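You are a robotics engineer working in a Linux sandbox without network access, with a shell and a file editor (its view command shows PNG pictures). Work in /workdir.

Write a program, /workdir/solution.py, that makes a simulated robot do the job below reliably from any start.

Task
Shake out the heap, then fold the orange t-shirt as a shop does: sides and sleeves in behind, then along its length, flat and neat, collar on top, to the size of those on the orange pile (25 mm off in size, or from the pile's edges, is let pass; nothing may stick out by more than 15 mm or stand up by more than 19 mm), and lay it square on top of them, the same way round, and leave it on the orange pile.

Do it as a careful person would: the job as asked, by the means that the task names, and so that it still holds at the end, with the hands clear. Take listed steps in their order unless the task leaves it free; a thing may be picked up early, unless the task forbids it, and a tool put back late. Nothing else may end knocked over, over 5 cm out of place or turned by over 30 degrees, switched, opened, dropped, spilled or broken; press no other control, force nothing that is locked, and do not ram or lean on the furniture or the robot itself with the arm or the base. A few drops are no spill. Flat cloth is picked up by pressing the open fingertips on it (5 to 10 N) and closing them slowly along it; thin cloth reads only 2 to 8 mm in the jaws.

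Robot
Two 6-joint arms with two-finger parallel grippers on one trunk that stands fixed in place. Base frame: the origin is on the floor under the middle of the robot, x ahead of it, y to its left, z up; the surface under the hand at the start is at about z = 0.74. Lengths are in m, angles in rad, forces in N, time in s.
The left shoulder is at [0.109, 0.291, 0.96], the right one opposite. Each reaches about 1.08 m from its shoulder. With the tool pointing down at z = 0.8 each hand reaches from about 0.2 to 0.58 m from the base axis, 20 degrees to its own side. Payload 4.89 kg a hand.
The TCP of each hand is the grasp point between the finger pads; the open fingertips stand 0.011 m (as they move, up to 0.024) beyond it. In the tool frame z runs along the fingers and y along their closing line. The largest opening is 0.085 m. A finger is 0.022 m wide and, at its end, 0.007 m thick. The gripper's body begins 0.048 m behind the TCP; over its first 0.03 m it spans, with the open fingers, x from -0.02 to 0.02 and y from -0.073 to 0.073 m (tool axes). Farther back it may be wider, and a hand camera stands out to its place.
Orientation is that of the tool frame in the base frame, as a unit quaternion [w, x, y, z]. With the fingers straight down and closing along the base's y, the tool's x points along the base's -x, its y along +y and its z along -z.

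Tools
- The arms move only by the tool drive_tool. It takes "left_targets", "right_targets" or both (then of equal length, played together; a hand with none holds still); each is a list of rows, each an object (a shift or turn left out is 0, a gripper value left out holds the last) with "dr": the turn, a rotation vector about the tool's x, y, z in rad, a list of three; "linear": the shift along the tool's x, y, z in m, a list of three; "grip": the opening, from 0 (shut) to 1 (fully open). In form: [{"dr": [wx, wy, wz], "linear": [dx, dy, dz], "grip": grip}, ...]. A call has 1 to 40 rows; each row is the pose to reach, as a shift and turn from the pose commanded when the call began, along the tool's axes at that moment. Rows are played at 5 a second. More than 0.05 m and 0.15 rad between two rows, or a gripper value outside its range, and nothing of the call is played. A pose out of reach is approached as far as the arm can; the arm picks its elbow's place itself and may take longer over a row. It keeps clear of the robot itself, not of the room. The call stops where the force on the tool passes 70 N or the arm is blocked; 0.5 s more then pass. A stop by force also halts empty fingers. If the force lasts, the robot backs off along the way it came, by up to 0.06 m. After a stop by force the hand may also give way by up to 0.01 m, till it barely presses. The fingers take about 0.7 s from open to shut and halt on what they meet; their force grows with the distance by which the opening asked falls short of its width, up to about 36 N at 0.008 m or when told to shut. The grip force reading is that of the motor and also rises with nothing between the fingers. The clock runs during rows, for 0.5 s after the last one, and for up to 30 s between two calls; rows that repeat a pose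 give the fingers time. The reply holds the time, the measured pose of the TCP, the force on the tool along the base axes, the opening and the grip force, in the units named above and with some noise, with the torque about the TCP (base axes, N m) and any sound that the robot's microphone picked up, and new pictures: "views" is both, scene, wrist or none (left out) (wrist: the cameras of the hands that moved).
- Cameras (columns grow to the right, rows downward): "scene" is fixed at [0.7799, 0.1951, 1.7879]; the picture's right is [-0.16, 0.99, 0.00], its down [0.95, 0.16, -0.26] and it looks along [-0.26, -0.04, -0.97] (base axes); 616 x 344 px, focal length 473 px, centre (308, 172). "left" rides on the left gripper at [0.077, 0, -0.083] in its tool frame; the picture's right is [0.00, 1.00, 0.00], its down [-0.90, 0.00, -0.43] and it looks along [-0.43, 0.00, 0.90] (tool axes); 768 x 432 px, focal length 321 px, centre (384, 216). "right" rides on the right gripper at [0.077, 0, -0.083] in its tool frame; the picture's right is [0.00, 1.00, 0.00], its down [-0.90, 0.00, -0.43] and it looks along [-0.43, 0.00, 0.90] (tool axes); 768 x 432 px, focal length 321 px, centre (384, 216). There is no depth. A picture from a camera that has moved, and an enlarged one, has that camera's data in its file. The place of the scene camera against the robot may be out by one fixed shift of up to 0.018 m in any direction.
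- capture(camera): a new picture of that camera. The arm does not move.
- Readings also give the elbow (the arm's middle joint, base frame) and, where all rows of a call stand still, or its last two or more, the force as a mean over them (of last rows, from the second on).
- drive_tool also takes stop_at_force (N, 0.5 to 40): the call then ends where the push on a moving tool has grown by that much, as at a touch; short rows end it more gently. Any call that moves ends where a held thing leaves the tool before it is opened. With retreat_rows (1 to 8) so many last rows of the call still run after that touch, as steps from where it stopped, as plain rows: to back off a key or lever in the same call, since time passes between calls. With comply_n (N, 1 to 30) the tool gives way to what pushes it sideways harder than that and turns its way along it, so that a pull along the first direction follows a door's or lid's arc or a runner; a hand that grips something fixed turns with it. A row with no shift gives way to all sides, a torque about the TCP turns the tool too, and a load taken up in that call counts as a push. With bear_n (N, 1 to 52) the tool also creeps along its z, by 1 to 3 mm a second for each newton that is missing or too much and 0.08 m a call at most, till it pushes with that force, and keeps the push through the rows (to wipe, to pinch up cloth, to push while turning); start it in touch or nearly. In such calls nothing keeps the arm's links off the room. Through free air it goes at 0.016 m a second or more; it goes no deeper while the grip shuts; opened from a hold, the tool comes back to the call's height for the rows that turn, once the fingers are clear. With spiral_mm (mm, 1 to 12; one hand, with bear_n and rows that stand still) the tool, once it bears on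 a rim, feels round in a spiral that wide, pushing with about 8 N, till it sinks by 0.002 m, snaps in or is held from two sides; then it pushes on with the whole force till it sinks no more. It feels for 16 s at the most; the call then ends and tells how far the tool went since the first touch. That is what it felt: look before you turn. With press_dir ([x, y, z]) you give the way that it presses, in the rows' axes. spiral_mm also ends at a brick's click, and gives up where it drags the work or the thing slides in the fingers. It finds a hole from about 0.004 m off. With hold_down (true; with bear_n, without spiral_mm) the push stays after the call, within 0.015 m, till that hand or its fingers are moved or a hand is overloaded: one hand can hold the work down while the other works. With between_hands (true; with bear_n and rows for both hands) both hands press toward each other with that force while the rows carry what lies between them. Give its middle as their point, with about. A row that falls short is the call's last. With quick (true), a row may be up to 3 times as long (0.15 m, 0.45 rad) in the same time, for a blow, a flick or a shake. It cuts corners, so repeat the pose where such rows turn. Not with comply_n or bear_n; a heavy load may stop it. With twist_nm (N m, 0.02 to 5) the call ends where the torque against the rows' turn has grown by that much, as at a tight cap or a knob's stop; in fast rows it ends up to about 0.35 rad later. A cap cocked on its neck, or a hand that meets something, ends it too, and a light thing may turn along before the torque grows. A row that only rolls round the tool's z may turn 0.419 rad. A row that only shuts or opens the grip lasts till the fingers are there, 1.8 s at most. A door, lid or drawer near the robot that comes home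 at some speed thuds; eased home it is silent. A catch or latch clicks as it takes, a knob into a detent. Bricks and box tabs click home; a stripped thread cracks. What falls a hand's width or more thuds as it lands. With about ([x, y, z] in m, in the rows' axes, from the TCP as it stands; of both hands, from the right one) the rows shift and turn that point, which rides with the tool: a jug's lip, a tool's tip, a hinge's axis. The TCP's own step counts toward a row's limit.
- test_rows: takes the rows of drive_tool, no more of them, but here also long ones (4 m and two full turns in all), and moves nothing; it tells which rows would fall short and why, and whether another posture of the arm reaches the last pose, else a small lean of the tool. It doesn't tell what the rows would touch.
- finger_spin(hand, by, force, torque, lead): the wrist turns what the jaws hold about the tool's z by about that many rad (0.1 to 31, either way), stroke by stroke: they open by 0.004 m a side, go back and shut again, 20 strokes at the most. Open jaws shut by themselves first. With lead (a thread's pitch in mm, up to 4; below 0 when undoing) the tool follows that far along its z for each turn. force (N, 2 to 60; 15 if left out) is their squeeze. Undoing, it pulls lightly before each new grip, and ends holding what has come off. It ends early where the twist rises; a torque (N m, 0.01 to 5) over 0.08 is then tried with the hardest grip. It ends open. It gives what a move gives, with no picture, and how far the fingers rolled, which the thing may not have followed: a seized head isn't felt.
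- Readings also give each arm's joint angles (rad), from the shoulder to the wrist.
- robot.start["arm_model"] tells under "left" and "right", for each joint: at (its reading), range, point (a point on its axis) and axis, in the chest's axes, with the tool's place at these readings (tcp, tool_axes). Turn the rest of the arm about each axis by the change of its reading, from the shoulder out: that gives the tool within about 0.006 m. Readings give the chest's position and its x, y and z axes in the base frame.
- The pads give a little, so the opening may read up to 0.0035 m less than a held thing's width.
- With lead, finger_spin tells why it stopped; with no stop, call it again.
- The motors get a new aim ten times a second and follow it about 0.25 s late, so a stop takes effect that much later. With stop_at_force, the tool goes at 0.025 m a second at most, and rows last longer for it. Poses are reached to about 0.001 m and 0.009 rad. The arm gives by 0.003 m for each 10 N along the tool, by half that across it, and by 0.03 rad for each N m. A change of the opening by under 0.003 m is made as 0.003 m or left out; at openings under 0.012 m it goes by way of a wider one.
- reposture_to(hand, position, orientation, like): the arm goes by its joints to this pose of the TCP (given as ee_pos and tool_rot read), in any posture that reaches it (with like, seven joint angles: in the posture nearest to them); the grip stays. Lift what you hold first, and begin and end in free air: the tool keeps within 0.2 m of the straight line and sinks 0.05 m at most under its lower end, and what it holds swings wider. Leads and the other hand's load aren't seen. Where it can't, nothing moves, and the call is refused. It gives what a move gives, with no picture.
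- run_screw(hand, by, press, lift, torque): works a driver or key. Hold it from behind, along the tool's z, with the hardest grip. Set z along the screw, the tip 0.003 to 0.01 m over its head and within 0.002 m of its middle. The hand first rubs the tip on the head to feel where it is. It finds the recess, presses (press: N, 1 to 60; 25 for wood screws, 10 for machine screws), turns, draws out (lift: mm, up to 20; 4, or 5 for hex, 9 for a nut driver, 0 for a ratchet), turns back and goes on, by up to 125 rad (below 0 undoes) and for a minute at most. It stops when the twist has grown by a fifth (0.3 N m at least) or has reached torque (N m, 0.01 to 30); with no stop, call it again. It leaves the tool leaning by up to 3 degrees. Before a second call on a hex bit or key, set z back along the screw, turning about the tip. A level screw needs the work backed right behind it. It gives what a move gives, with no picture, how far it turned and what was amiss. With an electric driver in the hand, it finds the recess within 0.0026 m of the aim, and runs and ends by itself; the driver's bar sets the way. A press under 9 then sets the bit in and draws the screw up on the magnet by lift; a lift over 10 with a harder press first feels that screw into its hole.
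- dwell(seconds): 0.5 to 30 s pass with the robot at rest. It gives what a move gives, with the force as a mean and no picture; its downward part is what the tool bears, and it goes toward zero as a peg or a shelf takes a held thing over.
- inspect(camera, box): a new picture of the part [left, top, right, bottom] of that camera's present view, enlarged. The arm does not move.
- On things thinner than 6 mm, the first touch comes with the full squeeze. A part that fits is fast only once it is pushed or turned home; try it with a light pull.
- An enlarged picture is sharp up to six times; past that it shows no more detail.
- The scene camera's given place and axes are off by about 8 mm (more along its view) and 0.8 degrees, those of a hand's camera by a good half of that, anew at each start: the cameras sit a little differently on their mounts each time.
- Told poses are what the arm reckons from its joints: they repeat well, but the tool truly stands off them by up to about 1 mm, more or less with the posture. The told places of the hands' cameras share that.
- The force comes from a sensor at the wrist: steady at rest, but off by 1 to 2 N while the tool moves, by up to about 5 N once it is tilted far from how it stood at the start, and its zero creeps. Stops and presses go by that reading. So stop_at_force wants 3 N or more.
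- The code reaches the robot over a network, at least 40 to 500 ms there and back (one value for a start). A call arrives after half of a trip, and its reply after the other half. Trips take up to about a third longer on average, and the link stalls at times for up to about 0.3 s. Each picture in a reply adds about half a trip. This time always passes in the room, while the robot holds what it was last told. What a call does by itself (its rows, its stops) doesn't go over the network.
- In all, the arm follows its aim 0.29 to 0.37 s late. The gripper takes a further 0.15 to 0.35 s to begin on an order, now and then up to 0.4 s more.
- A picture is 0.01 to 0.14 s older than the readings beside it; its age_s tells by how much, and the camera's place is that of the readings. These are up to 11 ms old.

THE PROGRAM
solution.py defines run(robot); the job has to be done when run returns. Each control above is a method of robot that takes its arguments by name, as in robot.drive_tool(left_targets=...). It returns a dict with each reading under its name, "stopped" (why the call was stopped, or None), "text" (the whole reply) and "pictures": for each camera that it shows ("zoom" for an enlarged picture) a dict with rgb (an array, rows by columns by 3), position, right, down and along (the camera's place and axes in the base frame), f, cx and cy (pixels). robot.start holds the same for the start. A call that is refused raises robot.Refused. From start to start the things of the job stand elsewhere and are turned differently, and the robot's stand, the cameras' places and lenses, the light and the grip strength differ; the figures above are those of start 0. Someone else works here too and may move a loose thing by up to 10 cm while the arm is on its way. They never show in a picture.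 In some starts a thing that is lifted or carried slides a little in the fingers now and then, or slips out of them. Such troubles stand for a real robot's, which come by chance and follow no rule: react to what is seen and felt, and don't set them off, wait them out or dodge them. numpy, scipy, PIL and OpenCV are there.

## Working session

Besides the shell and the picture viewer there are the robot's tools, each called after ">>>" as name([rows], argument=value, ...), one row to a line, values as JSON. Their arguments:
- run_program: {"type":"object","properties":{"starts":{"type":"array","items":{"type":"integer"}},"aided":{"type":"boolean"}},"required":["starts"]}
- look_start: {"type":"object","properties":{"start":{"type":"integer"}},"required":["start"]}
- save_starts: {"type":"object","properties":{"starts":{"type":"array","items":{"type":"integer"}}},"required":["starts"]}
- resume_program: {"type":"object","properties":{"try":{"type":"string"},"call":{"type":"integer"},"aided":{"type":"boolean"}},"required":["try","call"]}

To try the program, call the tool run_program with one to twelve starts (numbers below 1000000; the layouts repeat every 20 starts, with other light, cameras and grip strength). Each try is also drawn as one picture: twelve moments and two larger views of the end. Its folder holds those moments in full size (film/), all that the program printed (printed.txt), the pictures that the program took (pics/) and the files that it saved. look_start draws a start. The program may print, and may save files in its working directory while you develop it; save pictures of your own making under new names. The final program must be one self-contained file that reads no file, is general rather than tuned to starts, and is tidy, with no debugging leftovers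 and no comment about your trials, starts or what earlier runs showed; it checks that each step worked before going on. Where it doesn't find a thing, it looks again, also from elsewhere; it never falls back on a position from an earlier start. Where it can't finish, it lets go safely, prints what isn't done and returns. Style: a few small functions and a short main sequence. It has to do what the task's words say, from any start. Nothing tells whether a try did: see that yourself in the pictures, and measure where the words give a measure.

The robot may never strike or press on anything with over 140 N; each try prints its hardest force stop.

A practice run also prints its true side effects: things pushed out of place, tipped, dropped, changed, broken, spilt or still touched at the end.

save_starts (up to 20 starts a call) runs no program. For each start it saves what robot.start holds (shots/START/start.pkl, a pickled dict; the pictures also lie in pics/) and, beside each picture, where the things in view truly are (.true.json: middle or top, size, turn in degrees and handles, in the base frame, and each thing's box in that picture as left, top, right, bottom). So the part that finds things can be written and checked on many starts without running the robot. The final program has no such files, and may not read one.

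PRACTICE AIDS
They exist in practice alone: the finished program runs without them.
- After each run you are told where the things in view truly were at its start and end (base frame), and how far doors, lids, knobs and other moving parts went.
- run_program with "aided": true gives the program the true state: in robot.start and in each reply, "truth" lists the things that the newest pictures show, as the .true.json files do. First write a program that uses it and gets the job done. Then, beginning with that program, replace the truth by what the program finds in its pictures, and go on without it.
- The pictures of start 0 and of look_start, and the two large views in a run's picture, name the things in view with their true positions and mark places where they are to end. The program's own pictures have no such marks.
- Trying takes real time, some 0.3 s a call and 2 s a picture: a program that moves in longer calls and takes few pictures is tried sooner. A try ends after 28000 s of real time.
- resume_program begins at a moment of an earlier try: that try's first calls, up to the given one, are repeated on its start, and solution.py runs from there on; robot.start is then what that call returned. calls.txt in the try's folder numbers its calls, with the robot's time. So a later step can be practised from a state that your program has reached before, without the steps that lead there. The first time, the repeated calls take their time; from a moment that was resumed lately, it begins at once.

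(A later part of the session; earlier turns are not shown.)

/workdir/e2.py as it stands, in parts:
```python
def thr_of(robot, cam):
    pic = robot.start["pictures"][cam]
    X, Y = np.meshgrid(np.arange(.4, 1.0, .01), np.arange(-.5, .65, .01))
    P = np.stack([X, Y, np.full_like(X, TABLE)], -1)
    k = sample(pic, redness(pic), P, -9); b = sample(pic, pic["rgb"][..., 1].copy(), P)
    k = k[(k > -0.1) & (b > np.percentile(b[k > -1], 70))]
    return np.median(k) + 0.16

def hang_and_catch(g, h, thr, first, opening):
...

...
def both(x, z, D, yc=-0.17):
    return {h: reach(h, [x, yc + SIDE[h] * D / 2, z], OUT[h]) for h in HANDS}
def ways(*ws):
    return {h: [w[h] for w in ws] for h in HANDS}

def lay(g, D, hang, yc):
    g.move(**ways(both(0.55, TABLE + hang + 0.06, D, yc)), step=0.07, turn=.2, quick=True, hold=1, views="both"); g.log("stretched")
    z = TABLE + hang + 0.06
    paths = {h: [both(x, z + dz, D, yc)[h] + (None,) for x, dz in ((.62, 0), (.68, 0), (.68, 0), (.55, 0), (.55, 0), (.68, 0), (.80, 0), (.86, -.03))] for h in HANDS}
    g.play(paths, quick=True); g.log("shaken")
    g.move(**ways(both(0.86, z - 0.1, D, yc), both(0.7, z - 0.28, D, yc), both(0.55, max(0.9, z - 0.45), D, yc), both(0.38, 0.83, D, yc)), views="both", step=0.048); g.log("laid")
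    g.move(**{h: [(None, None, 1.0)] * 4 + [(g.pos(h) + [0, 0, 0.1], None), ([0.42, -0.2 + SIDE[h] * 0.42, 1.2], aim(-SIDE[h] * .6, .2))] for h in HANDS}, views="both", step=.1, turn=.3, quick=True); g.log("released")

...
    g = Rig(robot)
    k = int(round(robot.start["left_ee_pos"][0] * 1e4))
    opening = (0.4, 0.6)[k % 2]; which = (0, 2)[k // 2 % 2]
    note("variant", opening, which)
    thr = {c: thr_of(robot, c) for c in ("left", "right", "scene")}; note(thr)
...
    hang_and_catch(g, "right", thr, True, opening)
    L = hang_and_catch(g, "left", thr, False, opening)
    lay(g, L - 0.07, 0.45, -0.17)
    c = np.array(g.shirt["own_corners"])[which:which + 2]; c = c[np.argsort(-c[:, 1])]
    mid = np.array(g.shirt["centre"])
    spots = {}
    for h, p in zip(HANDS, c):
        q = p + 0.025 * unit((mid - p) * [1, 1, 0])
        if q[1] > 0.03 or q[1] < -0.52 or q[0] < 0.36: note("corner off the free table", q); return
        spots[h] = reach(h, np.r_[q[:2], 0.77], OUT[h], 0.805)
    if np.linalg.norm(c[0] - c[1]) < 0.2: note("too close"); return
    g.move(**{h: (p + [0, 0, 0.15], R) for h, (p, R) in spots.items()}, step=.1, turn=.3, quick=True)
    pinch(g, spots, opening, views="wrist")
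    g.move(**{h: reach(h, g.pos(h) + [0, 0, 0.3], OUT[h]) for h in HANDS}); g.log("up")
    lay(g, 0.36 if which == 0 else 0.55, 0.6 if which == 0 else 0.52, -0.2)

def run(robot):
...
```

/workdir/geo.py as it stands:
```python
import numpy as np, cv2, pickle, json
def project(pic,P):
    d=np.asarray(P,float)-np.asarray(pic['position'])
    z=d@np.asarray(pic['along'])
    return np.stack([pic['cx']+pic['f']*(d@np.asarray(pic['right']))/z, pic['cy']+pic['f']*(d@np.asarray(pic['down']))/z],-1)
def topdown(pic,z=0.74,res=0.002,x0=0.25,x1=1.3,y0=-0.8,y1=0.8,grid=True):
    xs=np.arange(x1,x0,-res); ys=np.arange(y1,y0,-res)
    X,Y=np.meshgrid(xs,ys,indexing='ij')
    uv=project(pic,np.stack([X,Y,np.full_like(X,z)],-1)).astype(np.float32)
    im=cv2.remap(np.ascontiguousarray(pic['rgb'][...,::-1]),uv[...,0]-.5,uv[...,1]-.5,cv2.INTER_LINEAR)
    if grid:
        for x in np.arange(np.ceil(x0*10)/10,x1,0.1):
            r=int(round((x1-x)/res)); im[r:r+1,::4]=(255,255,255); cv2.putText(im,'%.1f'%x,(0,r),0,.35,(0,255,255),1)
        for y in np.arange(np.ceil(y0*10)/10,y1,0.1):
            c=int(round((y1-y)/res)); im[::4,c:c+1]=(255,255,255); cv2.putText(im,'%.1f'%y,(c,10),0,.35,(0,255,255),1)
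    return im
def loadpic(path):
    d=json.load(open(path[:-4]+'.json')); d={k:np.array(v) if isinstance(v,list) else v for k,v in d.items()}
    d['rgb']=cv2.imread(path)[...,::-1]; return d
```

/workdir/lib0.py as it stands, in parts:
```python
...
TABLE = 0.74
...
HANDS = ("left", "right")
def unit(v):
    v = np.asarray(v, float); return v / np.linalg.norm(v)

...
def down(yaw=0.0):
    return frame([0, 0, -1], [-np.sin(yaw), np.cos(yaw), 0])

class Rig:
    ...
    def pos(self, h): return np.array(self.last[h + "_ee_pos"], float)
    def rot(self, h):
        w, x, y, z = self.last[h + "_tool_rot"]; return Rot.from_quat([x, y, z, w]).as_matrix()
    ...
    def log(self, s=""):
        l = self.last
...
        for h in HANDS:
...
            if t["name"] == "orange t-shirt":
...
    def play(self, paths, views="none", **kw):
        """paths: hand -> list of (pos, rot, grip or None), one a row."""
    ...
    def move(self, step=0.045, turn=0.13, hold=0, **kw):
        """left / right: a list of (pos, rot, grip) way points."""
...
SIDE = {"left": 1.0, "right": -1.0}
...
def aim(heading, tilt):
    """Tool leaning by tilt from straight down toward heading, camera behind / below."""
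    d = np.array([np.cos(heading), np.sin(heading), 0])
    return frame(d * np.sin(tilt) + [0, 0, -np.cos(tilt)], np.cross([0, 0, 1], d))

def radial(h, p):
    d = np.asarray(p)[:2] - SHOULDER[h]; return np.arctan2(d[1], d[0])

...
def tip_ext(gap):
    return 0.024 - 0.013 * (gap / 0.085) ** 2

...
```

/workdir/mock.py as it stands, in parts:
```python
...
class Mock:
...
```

View /workdir/v/a.png

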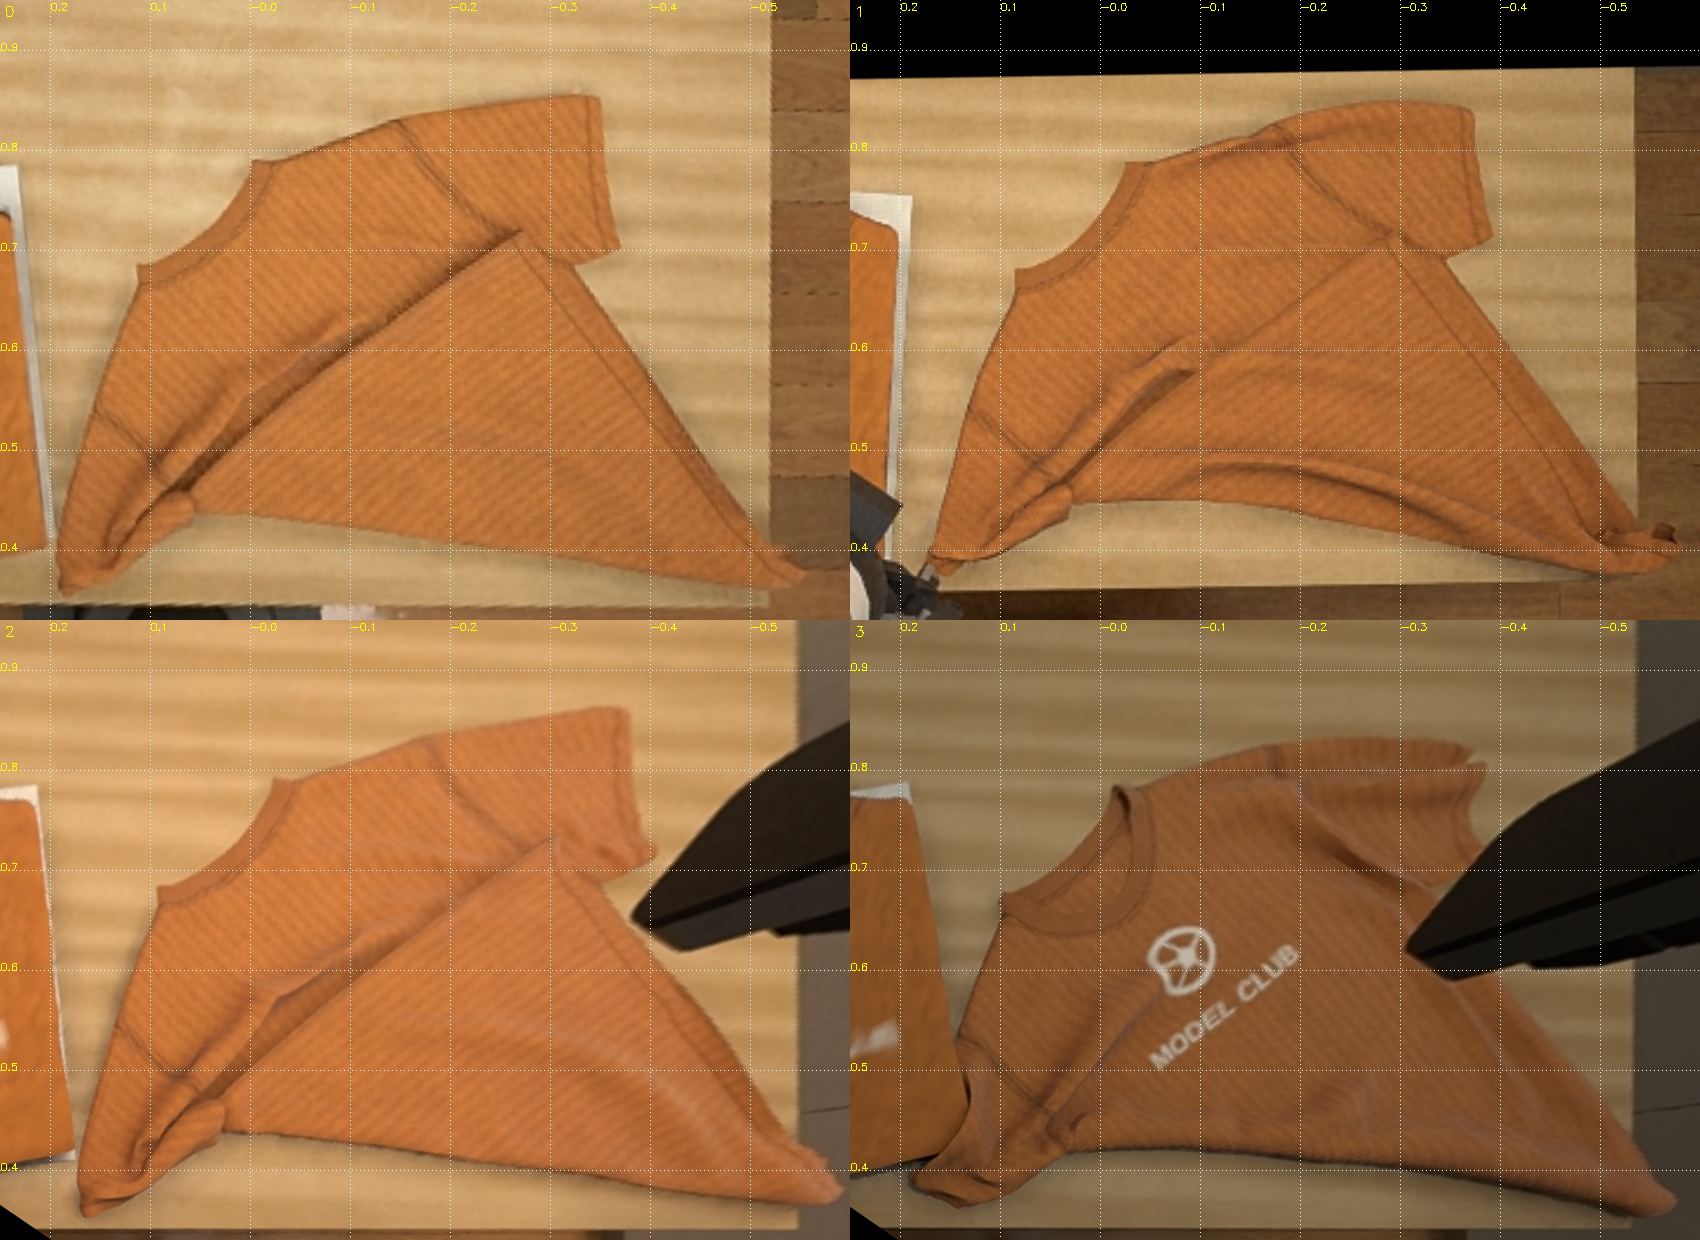

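```bash
cd /workdir; cat > e3.py <<'E'
exec(open('/dev/null').read())
E
python3 - <<'E'
s=open('/workdir/e2.py').read()
head=s[:s.index('OUT = {')]
body='''
OUT = {"left": aim(-np.pi / 2, 0), "right": aim(np.pi / 2, 0)}
def rz(a): return Rot.from_rotvec([0, 0, a]).as_matrix()
def vec(a): return np.array([np.cos(a), np.sin(a)])
def pose(h, p, z, psi=0.0, most=0.795): return reach(h, np.r_[p[:2], z], rz(psi) @ OUT[h], most)
def pair(c, D, z, psi=0.0): return {h: pose(h, np.asarray(c) + SIDE[h] * D / 2 * vec(psi + np.pi / 2), z, psi) for h in HANDS}
def ways(ws): return {h: [w[h] for w in ws] for h in ws[0]}
FAST = dict(step=0.075, turn=0.25, quick=True)
def span(g): return np.linalg.norm(g.pos("left") - g.pos("right"))
def mid(g): return (g.pos("left") + g.pos("right"))[:2] / 2

def pinch2(g, spots, opening=0.42, force=7, base=TABLE):
    """spots: hand -> (xy, psi, shift of the TCP while closing)"""
    z = base + tip_ext(opening * 0.085)
    P = {h: pose(h, p, z + 0.012, psi, 0.805) for h, (p, psi, _) in spots.items()}
    g.move(**{h: (p + [0, 0, 0.09], R, opening) for h, (p, R) in P.items()}, step=.1, turn=.3, quick=True)
    g.move(**{h: P[h] for h in P}); g.log("over")
    ks = [0] * 4 + list(np.linspace(0, 1, 6)[1:]) + [1, 1]
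    g.play({h: [(g.pos(h) + np.r_[spots[h][2], 0] * k, g.rot(h), opening * (1 - k)) for k in ks] for h in spots}, bear_n=force, views="wrist"); g.log("pinched")

def release(g, hands=HANDS, opening=0.35):
    g.move(**{h: [(None, None, opening)] * 4 + [(g.pos(h) + [0, 0, 0.04], None), (g.pos(h) + [0, 0, 0.088], None)] for h in hands}, step=.049)
def look(g, hands=HANDS):
    g.move(**{h: (np.array([0.62, 0.12 if h == "left" else -0.48, 1.25]), OUT[h], 1.0) for h in hands}, step=.13, turn=.4, quick=True, hold=1, views="both"); g.log("looked")

def shake(g, D, z, psi=0.0):
    c = mid(g)
    path = [pair(c + vec(psi) * dx, D, z, psi) for dx in (.09, .09, -.04, -.04, .09, .09, 0, 0)]
    g.play({h: [w[h] + (None,) for w in path] for h in HANDS}, quick=True)

def lay(g, D, hang, x0, x1, yc, zend, do_shake=False):
    sg = np.sign(x1 - x0); top = TABLE + hang + 0.04
    c = mid(g); zmax = max(g.pos(h)[2] for h in HANDS)
    first = {h: pose(h, g.pos(h), max(zmax, TABLE + 0.2)) for h in HANDS}
    g.move(**ways([first, pair([np.clip(c[0], .5, .75), yc], D, top)]), **FAST, views="both"); g.log("hanging")
    if do_shake: shake(g, D, top)
    run_ = abs(x1 - x0)
    ws = [pair([x0, yc], D, top), pair([x0, yc], D, top - 0.03)]
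    g.move(**ways(ws), **FAST)
    f = min(1, (run_ - 0.05) / (hang - 0.06))
    ws = [pair([x0 + sg * (0.03 + f * d), yc], D, max(zend, TABLE + hang - 0.02 - d)) for d in np.linspace(0, hang - 0.08, 5)] + [pair([x1, yc], D, zend)]
    g.move(**ways(ws), step=0.049, views="both"); g.log("laid")

KEYS = np.array([[-.242, .66], [.242, .66], [.373, .193], [-.373, .193], [0, .017]])
def keys(g): return np.array(g.shirt["own_corners"] + [g.shirt["neck"]])[:, :2]
def fit(g, idx, P=None):
    A = KEYS[idx]; B = (keys(g) if P is None else P)[idx]
    U, _, Vt = np.linalg.svd((B - B.mean(0)).T @ (A - A.mean(0))); M = U @ Vt
    t = B.mean(0) - M @ A.mean(0); note("fit", idx, np.round(np.linalg.norm(A @ M.T + t - B, axis=1), 3), "face up" if np.linalg.det(M) > 0 else "face down")
    return M, t
def expect(g, o, vdir, up, side=1):
    if hasattr(g.robot, "mock"):
        v = vec(vdir); u = vec(vdir - np.pi / 2) * (1 if up else -1); K_ = np.c_[np.asarray(o) + KEYS @ np.array([u, v]), np.full(5, .74)]
        g.shirt = dict(own_corners=K_[:4].tolist(), neck=K_[4].tolist())

def main(robot):
    g = Rig(robot)
    k = int(round(robot.start["left_ee_pos"][0] * 1e4 + robot.start["pictures"]["scene"]["position"][0] * 1e4))
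    variant = k % 2; note("variant", variant)
    thr = {c: thr_of(robot, c) for c in ("left", "right", "scene")}
    heap = g.truth(robot.start)["centre"]
    pile = [t for t in robot.start["truth"] if t["name"] == "folded orange t-shirt"]; pile = max(pile, key=lambda t: t["centre"][2])
    pc, pa = np.array(pile["centre"][:2]), np.radians(pile["yaw"] + 90)
    edge = lambda x: pc[1] - 0.155 / np.cos(pa) + (x - pc[0]) * np.tan(pa)
    g.move(right=[([heap[0], heap[1], 0.95], aim(0.8, 0), 0.7), ([heap[0], heap[1], 0.81], None)] + [(None, None, 0.0)] * 5); g.log("down")
    hang_and_catch(g, "right", thr, True, 0.45)
    for n in range(2):
        L = hang_and_catch(g, "left", thr, False, 0.45)
        if L > 0.69: break
        if n == 1: note("not diagonal"); return
        hang_and_catch(g, "right", thr, False, 0.45)
    D = L - 0.045
    yl = min(edge(0.6), 0.15) + 0.03
    lay(g, D, 0.48, 0.82, 0.31, yl - D / 2, 0.84, True)
    release(g, ["left"]); look(g, ["left"])
    K_ = keys(g); hem = int(np.argmin(np.linalg.norm(K_[:4] - g.pos("right")[:2], axis=1)))
    if hasattr(robot, "mock"): hem = robot.mock; expect(g, [.67, yl - .13], np.radians(-132), hem == 1)
    if hem > 1: note("hem is not in the right hand"); release(g, ["right"]); look(g); return
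    s = 1 if hem == 1 else -1
    M, t = fit(g, [hem, 3 - hem, 4]); up = np.linalg.det(M) > 0
    p = M @ [s * 0.18, 0.078] + t
    pinch2(g, {"left": (p, radial("left", p) + np.pi / 2, np.zeros(2))}, 0.45)
    D = 0.575; yc = -0.51 + D / 2
    if up: lay(g, D, 0.56, 0.40, 0.925, yc, 0.79, True)
    else: lay(g, D, 0.56, 0.98, 0.49, yc, 0.83, True)
    release(g); look(g)
    expect(g, [.72, .135], -np.pi / 2, True)
    M, t = fit(g, [0, 1, 4]); s = np.sign(M[0, 0]); K_ = keys(g)
    far = 1 if s > 0 else 0
    hemdir = unit(K_[1 - far] - K_[far])
    pR = K_[far] + hemdir * 0.099 - M[:, 1] * 0.02
    pL = K_[4] + M @ [s * 0.143, 0.043]
    if np.linalg.det(M) < 0 or pR[1] < -0.535 or max(pL[0], pR[0]) > 0.98: note("bad lay", pL, pR); return
    psi = np.arctan2(*(pL - pR)[::-1]) - np.pi / 2
    pinch2(g, {"left": (pL, psi, np.zeros(2)), "right": (pR, psi, np.zeros(2))})
    D = span(g) + 0.003
    yt = min(min(edge(0.42), edge(0.72)) - 0.005, 0.135)
    lay(g, D, 0.51, 0.92, 0.385, yt - 0.06 - D / 2, 0.772)
    xA = mid(g)[0] - 0.012
    release(g); look(g)
    expect(g, [.516, yt], -np.pi / 2, False)
    K_ = keys(g); far = int(np.argmax(K_[:2, 0])); tip, cor = K_[3 - far], K_[far]
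    xB = xA + 0.286
    pL = tip + [-0.028, -0.012]; pR = np.array([cor[0] - 0.021, max(cor[1] + 0.02, -0.52)])
    note("fold B", xA, tip, cor)
    sh = np.array([-0.018, 0])
    pinch2(g, {"left": (pL, 0.0, sh), "right": (pR, 0.0, sh)})
    P0 = {h: g.pos(h) for h in HANDS}; ws = []
    for a in np.linspace(0, np.pi, 11)[1:]:
        ws.append({h: pose(h, [xB + 0.003 + (P0[h][0] - xB - 0.003) * np.cos(a), P0[h][1]], 0.768 + 0.01 * a / np.pi + 0.55 * (P0[h][0] - xB) * np.sin(a), 0.0, 0.805) for h in HANDS})
    g.move(**ways(ws), step=0.049, views="both"); g.log("folded B")
    release(g); look(g)
    expect(g, [.516, yt], -np.pi / 2, False)
    neck = keys(g)[4]; c = np.array([xA + 0.143, neck[1] + 0.017 - 0.06])
    sh = np.array([0, -0.022]); D = 0.24
    pinch2(g, {"left": (c + [D / 2, 0], -np.pi / 2, sh), "right": (c - [D / 2, 0], -np.pi / 2, sh)}, 0.52)
    c = mid(g); ve = 0.08; ell = 0.66 - ve; ptop = 0.787
    A = lambda a: pc + vec(pa) * (a - 0.186)
    if variant == 0:
        g.move(**ways([pair(c + [0, -0.02], D, TABLE + 0.3, -np.pi / 2), pair(c + [0, -0.1], D, ptop + ell + 0.03, -np.pi / 2)]), step=0.049, views="both"); g.log("strip hangs")
        g.move(**ways([pair((c + A(.29)) / 2, D, ptop + ell + 0.03, -np.pi / 4), pair(A(0.29), D, ptop + ell + 0.03, pa)]), step=0.049, hold=2, views="both"); g.log("over pile")
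        ws = [pair(A(a), D, ptop + 0.022 + z, pa) for a, z in ((0.29, ell - 0.01), (0.24, ell - 0.05), (0.12, ell - 0.16), (-0.02, 0.295))]
        g.move(**ways(ws), step=0.04, views="both"); g.log("lower half laid")
        ws = [pair(A(a), D, ptop + 0.022 + z, pa) for a, z in ((0.03, 0.275), (0.15, 0.18), (0.24, 0.09), (0.372 - ve, 0.02))]
        g.move(**ways(ws), step=0.04, views="both"); g.log("upper half laid")
    else:
        ws = [pair(c + [0, dy], D, TABLE + z, -np.pi / 2) for dy, z in ((0.0, 0.1), (0.1, 0.24), (0.2, 0.29))]
        g.move(**ways(ws), step=0.049, views="both"); g.log("dragged")
        hem = keys(g)[:2, 1].mean() if not hasattr(robot, "mock") else c[1] - 0.25
        yf = hem + 0.28; note("hem", hem, "fold at", yf)
        ws = [pair([c[0], yf - a], D, TABLE + 0.022 + z, -np.pi / 2) for a, z in ((0.0, 0.28), (0.15, 0.18), (0.24, 0.09), (0.372 - ve, 0.02))]
        g.move(**ways(ws), step=0.045, views="both"); g.log("folded along")
        release(g); look(g)
        c = np.array([c[0], yf - 0.028]); D = 0.23
        pinch2(g, {"left": (c + [D / 2, 0], -np.pi / 2, sh), "right": (c - [D / 2, 0], -np.pi / 2, sh)}, 0.55, base=TABLE + 0.012)
        c = mid(g); ell = 0.34
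        g.move(**ways([pair(c + [0, -0.02], D, TABLE + 0.2, -np.pi / 2), pair(c + [0, -0.08], D, ptop + ell + 0.06, -np.pi / 2)]), step=0.049, views="both"); g.log("packet hangs")
        g.move(**ways([pair((c + A(.39)) / 2, D, ptop + ell + 0.06, -np.pi / 4), pair(A(0.385), D, ptop + ell + 0.06, pa)]), step=0.049, hold=2, views="both"); g.log("over pile")
        ws = [pair(A(a), D, ptop + 0.022 + z, pa) for a, z in ((0.385, ell), (0.33, ell - 0.04), (0.2, ell - 0.16), (0.08, 0.06), (0.03, 0.012))]
        g.move(**ways(ws), step=0.04, views="both"); g.log("packet laid")
    release(g)
    g.move(left=(np.r_[A(0.1), 1.15], down(pa), 1.0), right=(np.r_[A(0.2) - [0, 0.42], 0.95], aim(np.pi / 2, 0.7), 1.0), step=.1, turn=.3, quick=True, hold=2, views="both"); g.log("end")

def run(robot):
    import traceback
    try: main(robot)
    except Exception:
        note(traceback.format_exc()); print(traceback.format_exc()[-200:])
'''
open('/workdir/e3.py','w').write(head+body)
E
cat lib0.py e3.py > solution.py
cat > mk.py <<'E'
from mock import *
import solution,os
for n,hem in ((4,1),(7,0),(15,1),(9,0),(16,0)):
    if os.path.exists('log.txt'): os.remove('log.txt')
    solution.hanging_tip=lambda pic,top,thr: top-[0,0,.73 if top[2]>1.5 else .42]
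    solution.table_tip=lambda pic,near,away,thr:(np.r_[near,.74],np.r_[near,.74])
    m=Mock(n); m.mock=hem; solution.run(m); print(n,round(m.st['t']),m.n,[l.strip() for l in open('log.txt') if 'variant' in l or 'bad' in l])
E
python3 mk.py
```

```text
call 16 left short 0.000 dq 0.52 [0.62 0.12 1.25] [ 0.28  0.37  0.85  1.22  1.57 -1.29]
call 48 right short 0.000 dq 0.57 [ 0.59 -0.12  0.95] [ 0.03  0.28  1.94  2.24  0.87 -1.54]
4 109 48 ['variant 0']
call 16 left short 0.000 dq 0.52 [0.62 0.12 1.25] [ 0.28  0.37  0.85  1.22  1.57 -1.29]
call 48 right short 0.000 dq 0.52 [ 0.59 -0.08  0.95] [ 0.1   0.32  1.9   2.3   0.87 -1.44]
7 110 48 ['variant 0']
15 109 48 ['variant 0']
9 111 48 ['variant 0']
call 16 left short 0.000 dq 0.52 [0.62 0.12 1.25] [ 0.28  0.37  0.85  1.22  1.57 -1.29]
call 43 left short 0.009 dq 0.07 [0.64 0.25 1.03] [ 0.06  0.25  1.58  1.83  1.57 -3.05]
call 46 right short 0.000 dq 0.59 [ 0.62 -0.48  1.25] [-0.35  0.17  1.11  1.28  1.57 -1.92]
16 121 54 ['variant 1']
```

```bash
cd /workdir; ls; ls runs; cat lib0.py
```

```text
e1.py
e2.py
e3.py
geo.py
kin.py
lib0.py
log.txt
mk.py
mock.py
montage.py
pics
runs
shots
solution.py
start0
top.py
v
002_start0
003_start0
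003_start1
003_start11
003_start13
003_start2
003_start4
003_start7
003_start9
004_start0
004_start1
004_start10
004_start11
004_start13
004_start16
004_start2
004_start3
004_start4
004_start5
004_start7
004_start9
import time, pickle
import numpy as np, cv2
from scipy.spatial.transform import Rotation as Rot, Slerp

TABLE = 0.74
def note(*a):
    with open("log.txt", "a") as f: print(*a, file=f)
HANDS = ("left", "right")

def unit(v):
    v = np.asarray(v, float); return v / np.linalg.norm(v)

def frame(z, y):
    z = unit(z); y = np.asarray(y, float); y = unit(y - z * (y @ z))
    return np.column_stack([np.cross(y, z), y, z])

def down(yaw=0.0):
    return frame([0, 0, -1], [-np.sin(yaw), np.cos(yaw), 0])

class Rig:
    def __init__(self, robot):
        self.robot = robot; self.last = robot.start; self.t0 = time.time()
    def pos(self, h): return np.array(self.last[h + "_ee_pos"], float)
    def rot(self, h):
        w, x, y, z = self.last[h + "_tool_rot"]; return Rot.from_quat([x, y, z, w]).as_matrix()
    def gap(self, h): return self.last[h + "_finger_gap"]
    def log(self, s=""):
        l = self.last
        note("[%.0fs real, t=%.1f] %s stopped=%s" % (time.time() - self.t0, l["t"], s, l["stopped"]))
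        for h in HANDS:
            note("    ", h, l[h + "_ee_pos"], "F", l[h + "_ft_force"], "gap", l[h + "_finger_gap"], l[h + "_finger_force"])
        t = self.truth(l)
        if t: note("      own", t["own_corners"], "neck", t["neck"], "top", t["top_z"], "open", t["lies_open"])
    def truth(self, l):
        for t in l.get("truth") or []:
            if t["name"] == "orange t-shirt":
                self.shirt = t; return t
    def play(self, paths, views="none", **kw):
        """paths: hand -> list of (pos, rot, grip or None), one a row."""
        n = max(len(p) for p in paths.values())
        for i in range(0, n, 40):
            args = {}
            for h, path in paths.items():
                path = list(path) + [path[-1]] * (n - len(path))
                p0, R0 = self.pos(h), self.rot(h)
                rows = []
                for p, R, g in path[i:i + 40]:
                    row = {"linear": [float(a) for a in R0.T @ (p - p0)], "dr": [float(a) for a in Rot.from_matrix(R0.T @ R).as_rotvec()]}
                    if g is not None: row["grip"] = float(g)
                    rows.append(row)
                args[h + "_targets"] = rows
            self.last = self.robot.drive_tool(views=views if i + 40 >= n else "none", **args, **kw)
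            if self.last["stopped"]: break
        return self.last
    def move(self, step=0.045, turn=0.13, hold=0, **kw):
        """left / right: a list of (pos, rot, grip) way points."""
        ways = {h: kw.pop(h) for h in HANDS if h in kw}
        ways = {h: w if isinstance(w, list) else [w] for h, w in ways.items()}
        cur = {h: (self.pos(h), self.rot(h)) for h in ways}
        paths = {h: [] for h in ways}
        for k in range(max(len(w) for w in ways.values())):
            goal = {}
            n = 1
            for h, w in ways.items():
                p, R, g = (tuple(w[min(k, len(w) - 1)]) + (None, None))[:3]
                p = cur[h][0] if p is None else np.asarray(p, float); R = cur[h][1] if R is None else R
                rv = Rot.from_matrix(cur[h][1].T @ R).as_rotvec()
                goal[h] = p, R, g, rv
                n = max(n, int(np.ceil(np.linalg.norm(p - cur[h][0]) / step)), int(np.ceil(np.linalg.norm(rv) / turn)))
            for h, (p, R, g, rv) in goal.items():
                for i in range(1, n + 1):
                    paths[h].append((cur[h][0] + (p - cur[h][0]) * i / n, cur[h][1] @ Rot.from_rotvec(rv * i / n).as_matrix(), g))
                cur[h] = p, R
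        for h in paths: paths[h] += [paths[h][-1]] * hold
        return self.play(paths, **kw)
    def grip(self, views="none", **g):
        return self.play({h: [(self.pos(h), self.rot(h), v)] for h, v in g.items()}, views=views)
    def snap(self, cam):
        self.last2 = self.robot.capture(camera=cam)
        self.truth(self.last2)
        return self.last2["pictures"][cam]

SHOULDER = {"left": np.array([0.06, 0.42]), "right": np.array([0.06, -0.42])}
SIDE = {"left": 1.0, "right": -1.0}
OTHER = {"left": "right", "right": "left"}

def project(pic, P):
    d = np.asarray(P, float) - np.asarray(pic["position"])
    z = np.maximum(d @ np.asarray(pic["along"]), 1e-3)
    return np.stack([pic["cx"] + pic["f"] * (d @ np.asarray(pic["right"])) / z, pic["cy"] + pic["f"] * (d @ np.asarray(pic["down"])) / z], -1)

def redness(pic):
    f = cv2.GaussianBlur(pic["rgb"].astype(np.float32), (0, 0), 1.0) + 4
    return np.log(f[..., 0] / f[..., 1])

def sample(pic, img, P, fill=0):
    uv = (project(pic, P) - 0.5).astype(np.float32)
    return cv2.remap(img, uv[..., 0], uv[..., 1], cv2.INTER_LINEAR, borderValue=fill)

def aim(heading, tilt):
    """Tool leaning by tilt from straight down toward heading, camera behind / below."""
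    d = np.array([np.cos(heading), np.sin(heading), 0])
    return frame(d * np.sin(tilt) + [0, 0, -np.cos(tilt)], np.cross([0, 0, 1], d))

def radial(h, p):
    d = np.asarray(p)[:2] - SHOULDER[h]; return np.arctan2(d[1], d[0])

def biggest(m):
    n, lab, st, _ = cv2.connectedComponentsWithStats(m.astype(np.uint8))
    return lab == 1 + np.argmax(st[1:, 4]) if n > 1 else m

def hanging_tip(pic, top, thr):
    n = unit(np.r_[top[:2] - pic["position"][:2], 0]); s = np.cross(n, [0, 0, 1])
    Z, A = np.meshgrid(np.arange(top[2], TABLE + 0.02, -0.003), np.arange(-0.22, 0.22, 0.003), indexing="ij")
    P = np.r_[top[:2], 0] + A[..., None] * s + Z[..., None] * np.array([0, 0, 1])
    m = (sample(pic, redness(pic), P) > thr) & (sample(pic, pic["rgb"][..., 0].copy(), P) > 35)
    m = biggest(cv2.morphologyEx(m.astype(np.uint8), cv2.MORPH_OPEN, np.ones((3, 3))))
    low = P[m]; low = low[low[:, 2] < low[:, 2].min() + 0.006].mean(0)
    return low

def table_tip(pic, near, away, thr, reach=0.17):
    X, Y = np.meshgrid(np.arange(-reach, reach, 0.002) + near[0], np.arange(-reach, reach, 0.002) + near[1], indexing="ij")
    P = np.stack([X, Y, np.full_like(X, TABLE + 0.006)], -1)
    m = (sample(pic, redness(pic), P) > thr) & (sample(pic, pic["rgb"][..., 0].copy(), P) > 35) & (X > 0.37) & (Y < 0.02)
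    m = biggest(cv2.morphologyEx(m.astype(np.uint8), cv2.MORPH_OPEN, np.ones((3, 3))))
    Q = P[m]; d = Q[:, :2] @ away
    tip = Q[d > d.max() - 0.004].mean(0)
    inner = Q[np.linalg.norm(Q - tip, axis=1) < 0.045].mean(0)
    return tip, inner

def tip_ext(gap):
    return 0.024 - 0.013 * (gap / 0.085) ** 2

def pinch(g, spots, opening=0.55, force=7, views="none"):
    """spots: hand -> (point, rot)"""
    z = TABLE + tip_ext(opening * 0.085)
    g.move(**{h: [([p[0], p[1], z + 0.05], R, opening), ([p[0], p[1], z + 0.008], R, opening)] for h, (p, R) in spots.items()}); g.log("over")
    steps = [opening] * 4 + list(np.linspace(opening, 0, 7)[1:]) + [0, 0]
    g.play({h: [(g.pos(h), g.rot(h), s) for s in steps] for h in spots}, bear_n=force, views=views); g.log("pinched")

def stretch(h, p, R):
    w = np.asarray(p) - 0.2425 * R[:, 2] - np.r_[SHOULDER[h], 0.96]
    phi = np.arctan2(w[1], w[0]) + SIDE[h] * np.arcsin(min(1, 0.127 / np.hypot(w[0], w[1])))
    n = np.array([-np.sin(phi), np.cos(phi), 0])
    w = w - 0.1 * unit(np.cross(R[:, 2], n))
    return np.linalg.norm(w - n * (w @ n))

def reach(h, p, R, most=0.79):
    a = radial(h, p); axis = np.array([np.sin(a), -np.cos(a), 0])
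    for lean in np.arange(0, 1.75, 0.03):
        R2 = Rot.from_rotvec(axis * lean).as_matrix() @ R
        if stretch(h, p, R2) < most: break
    return np.asarray(p, float), R2
```

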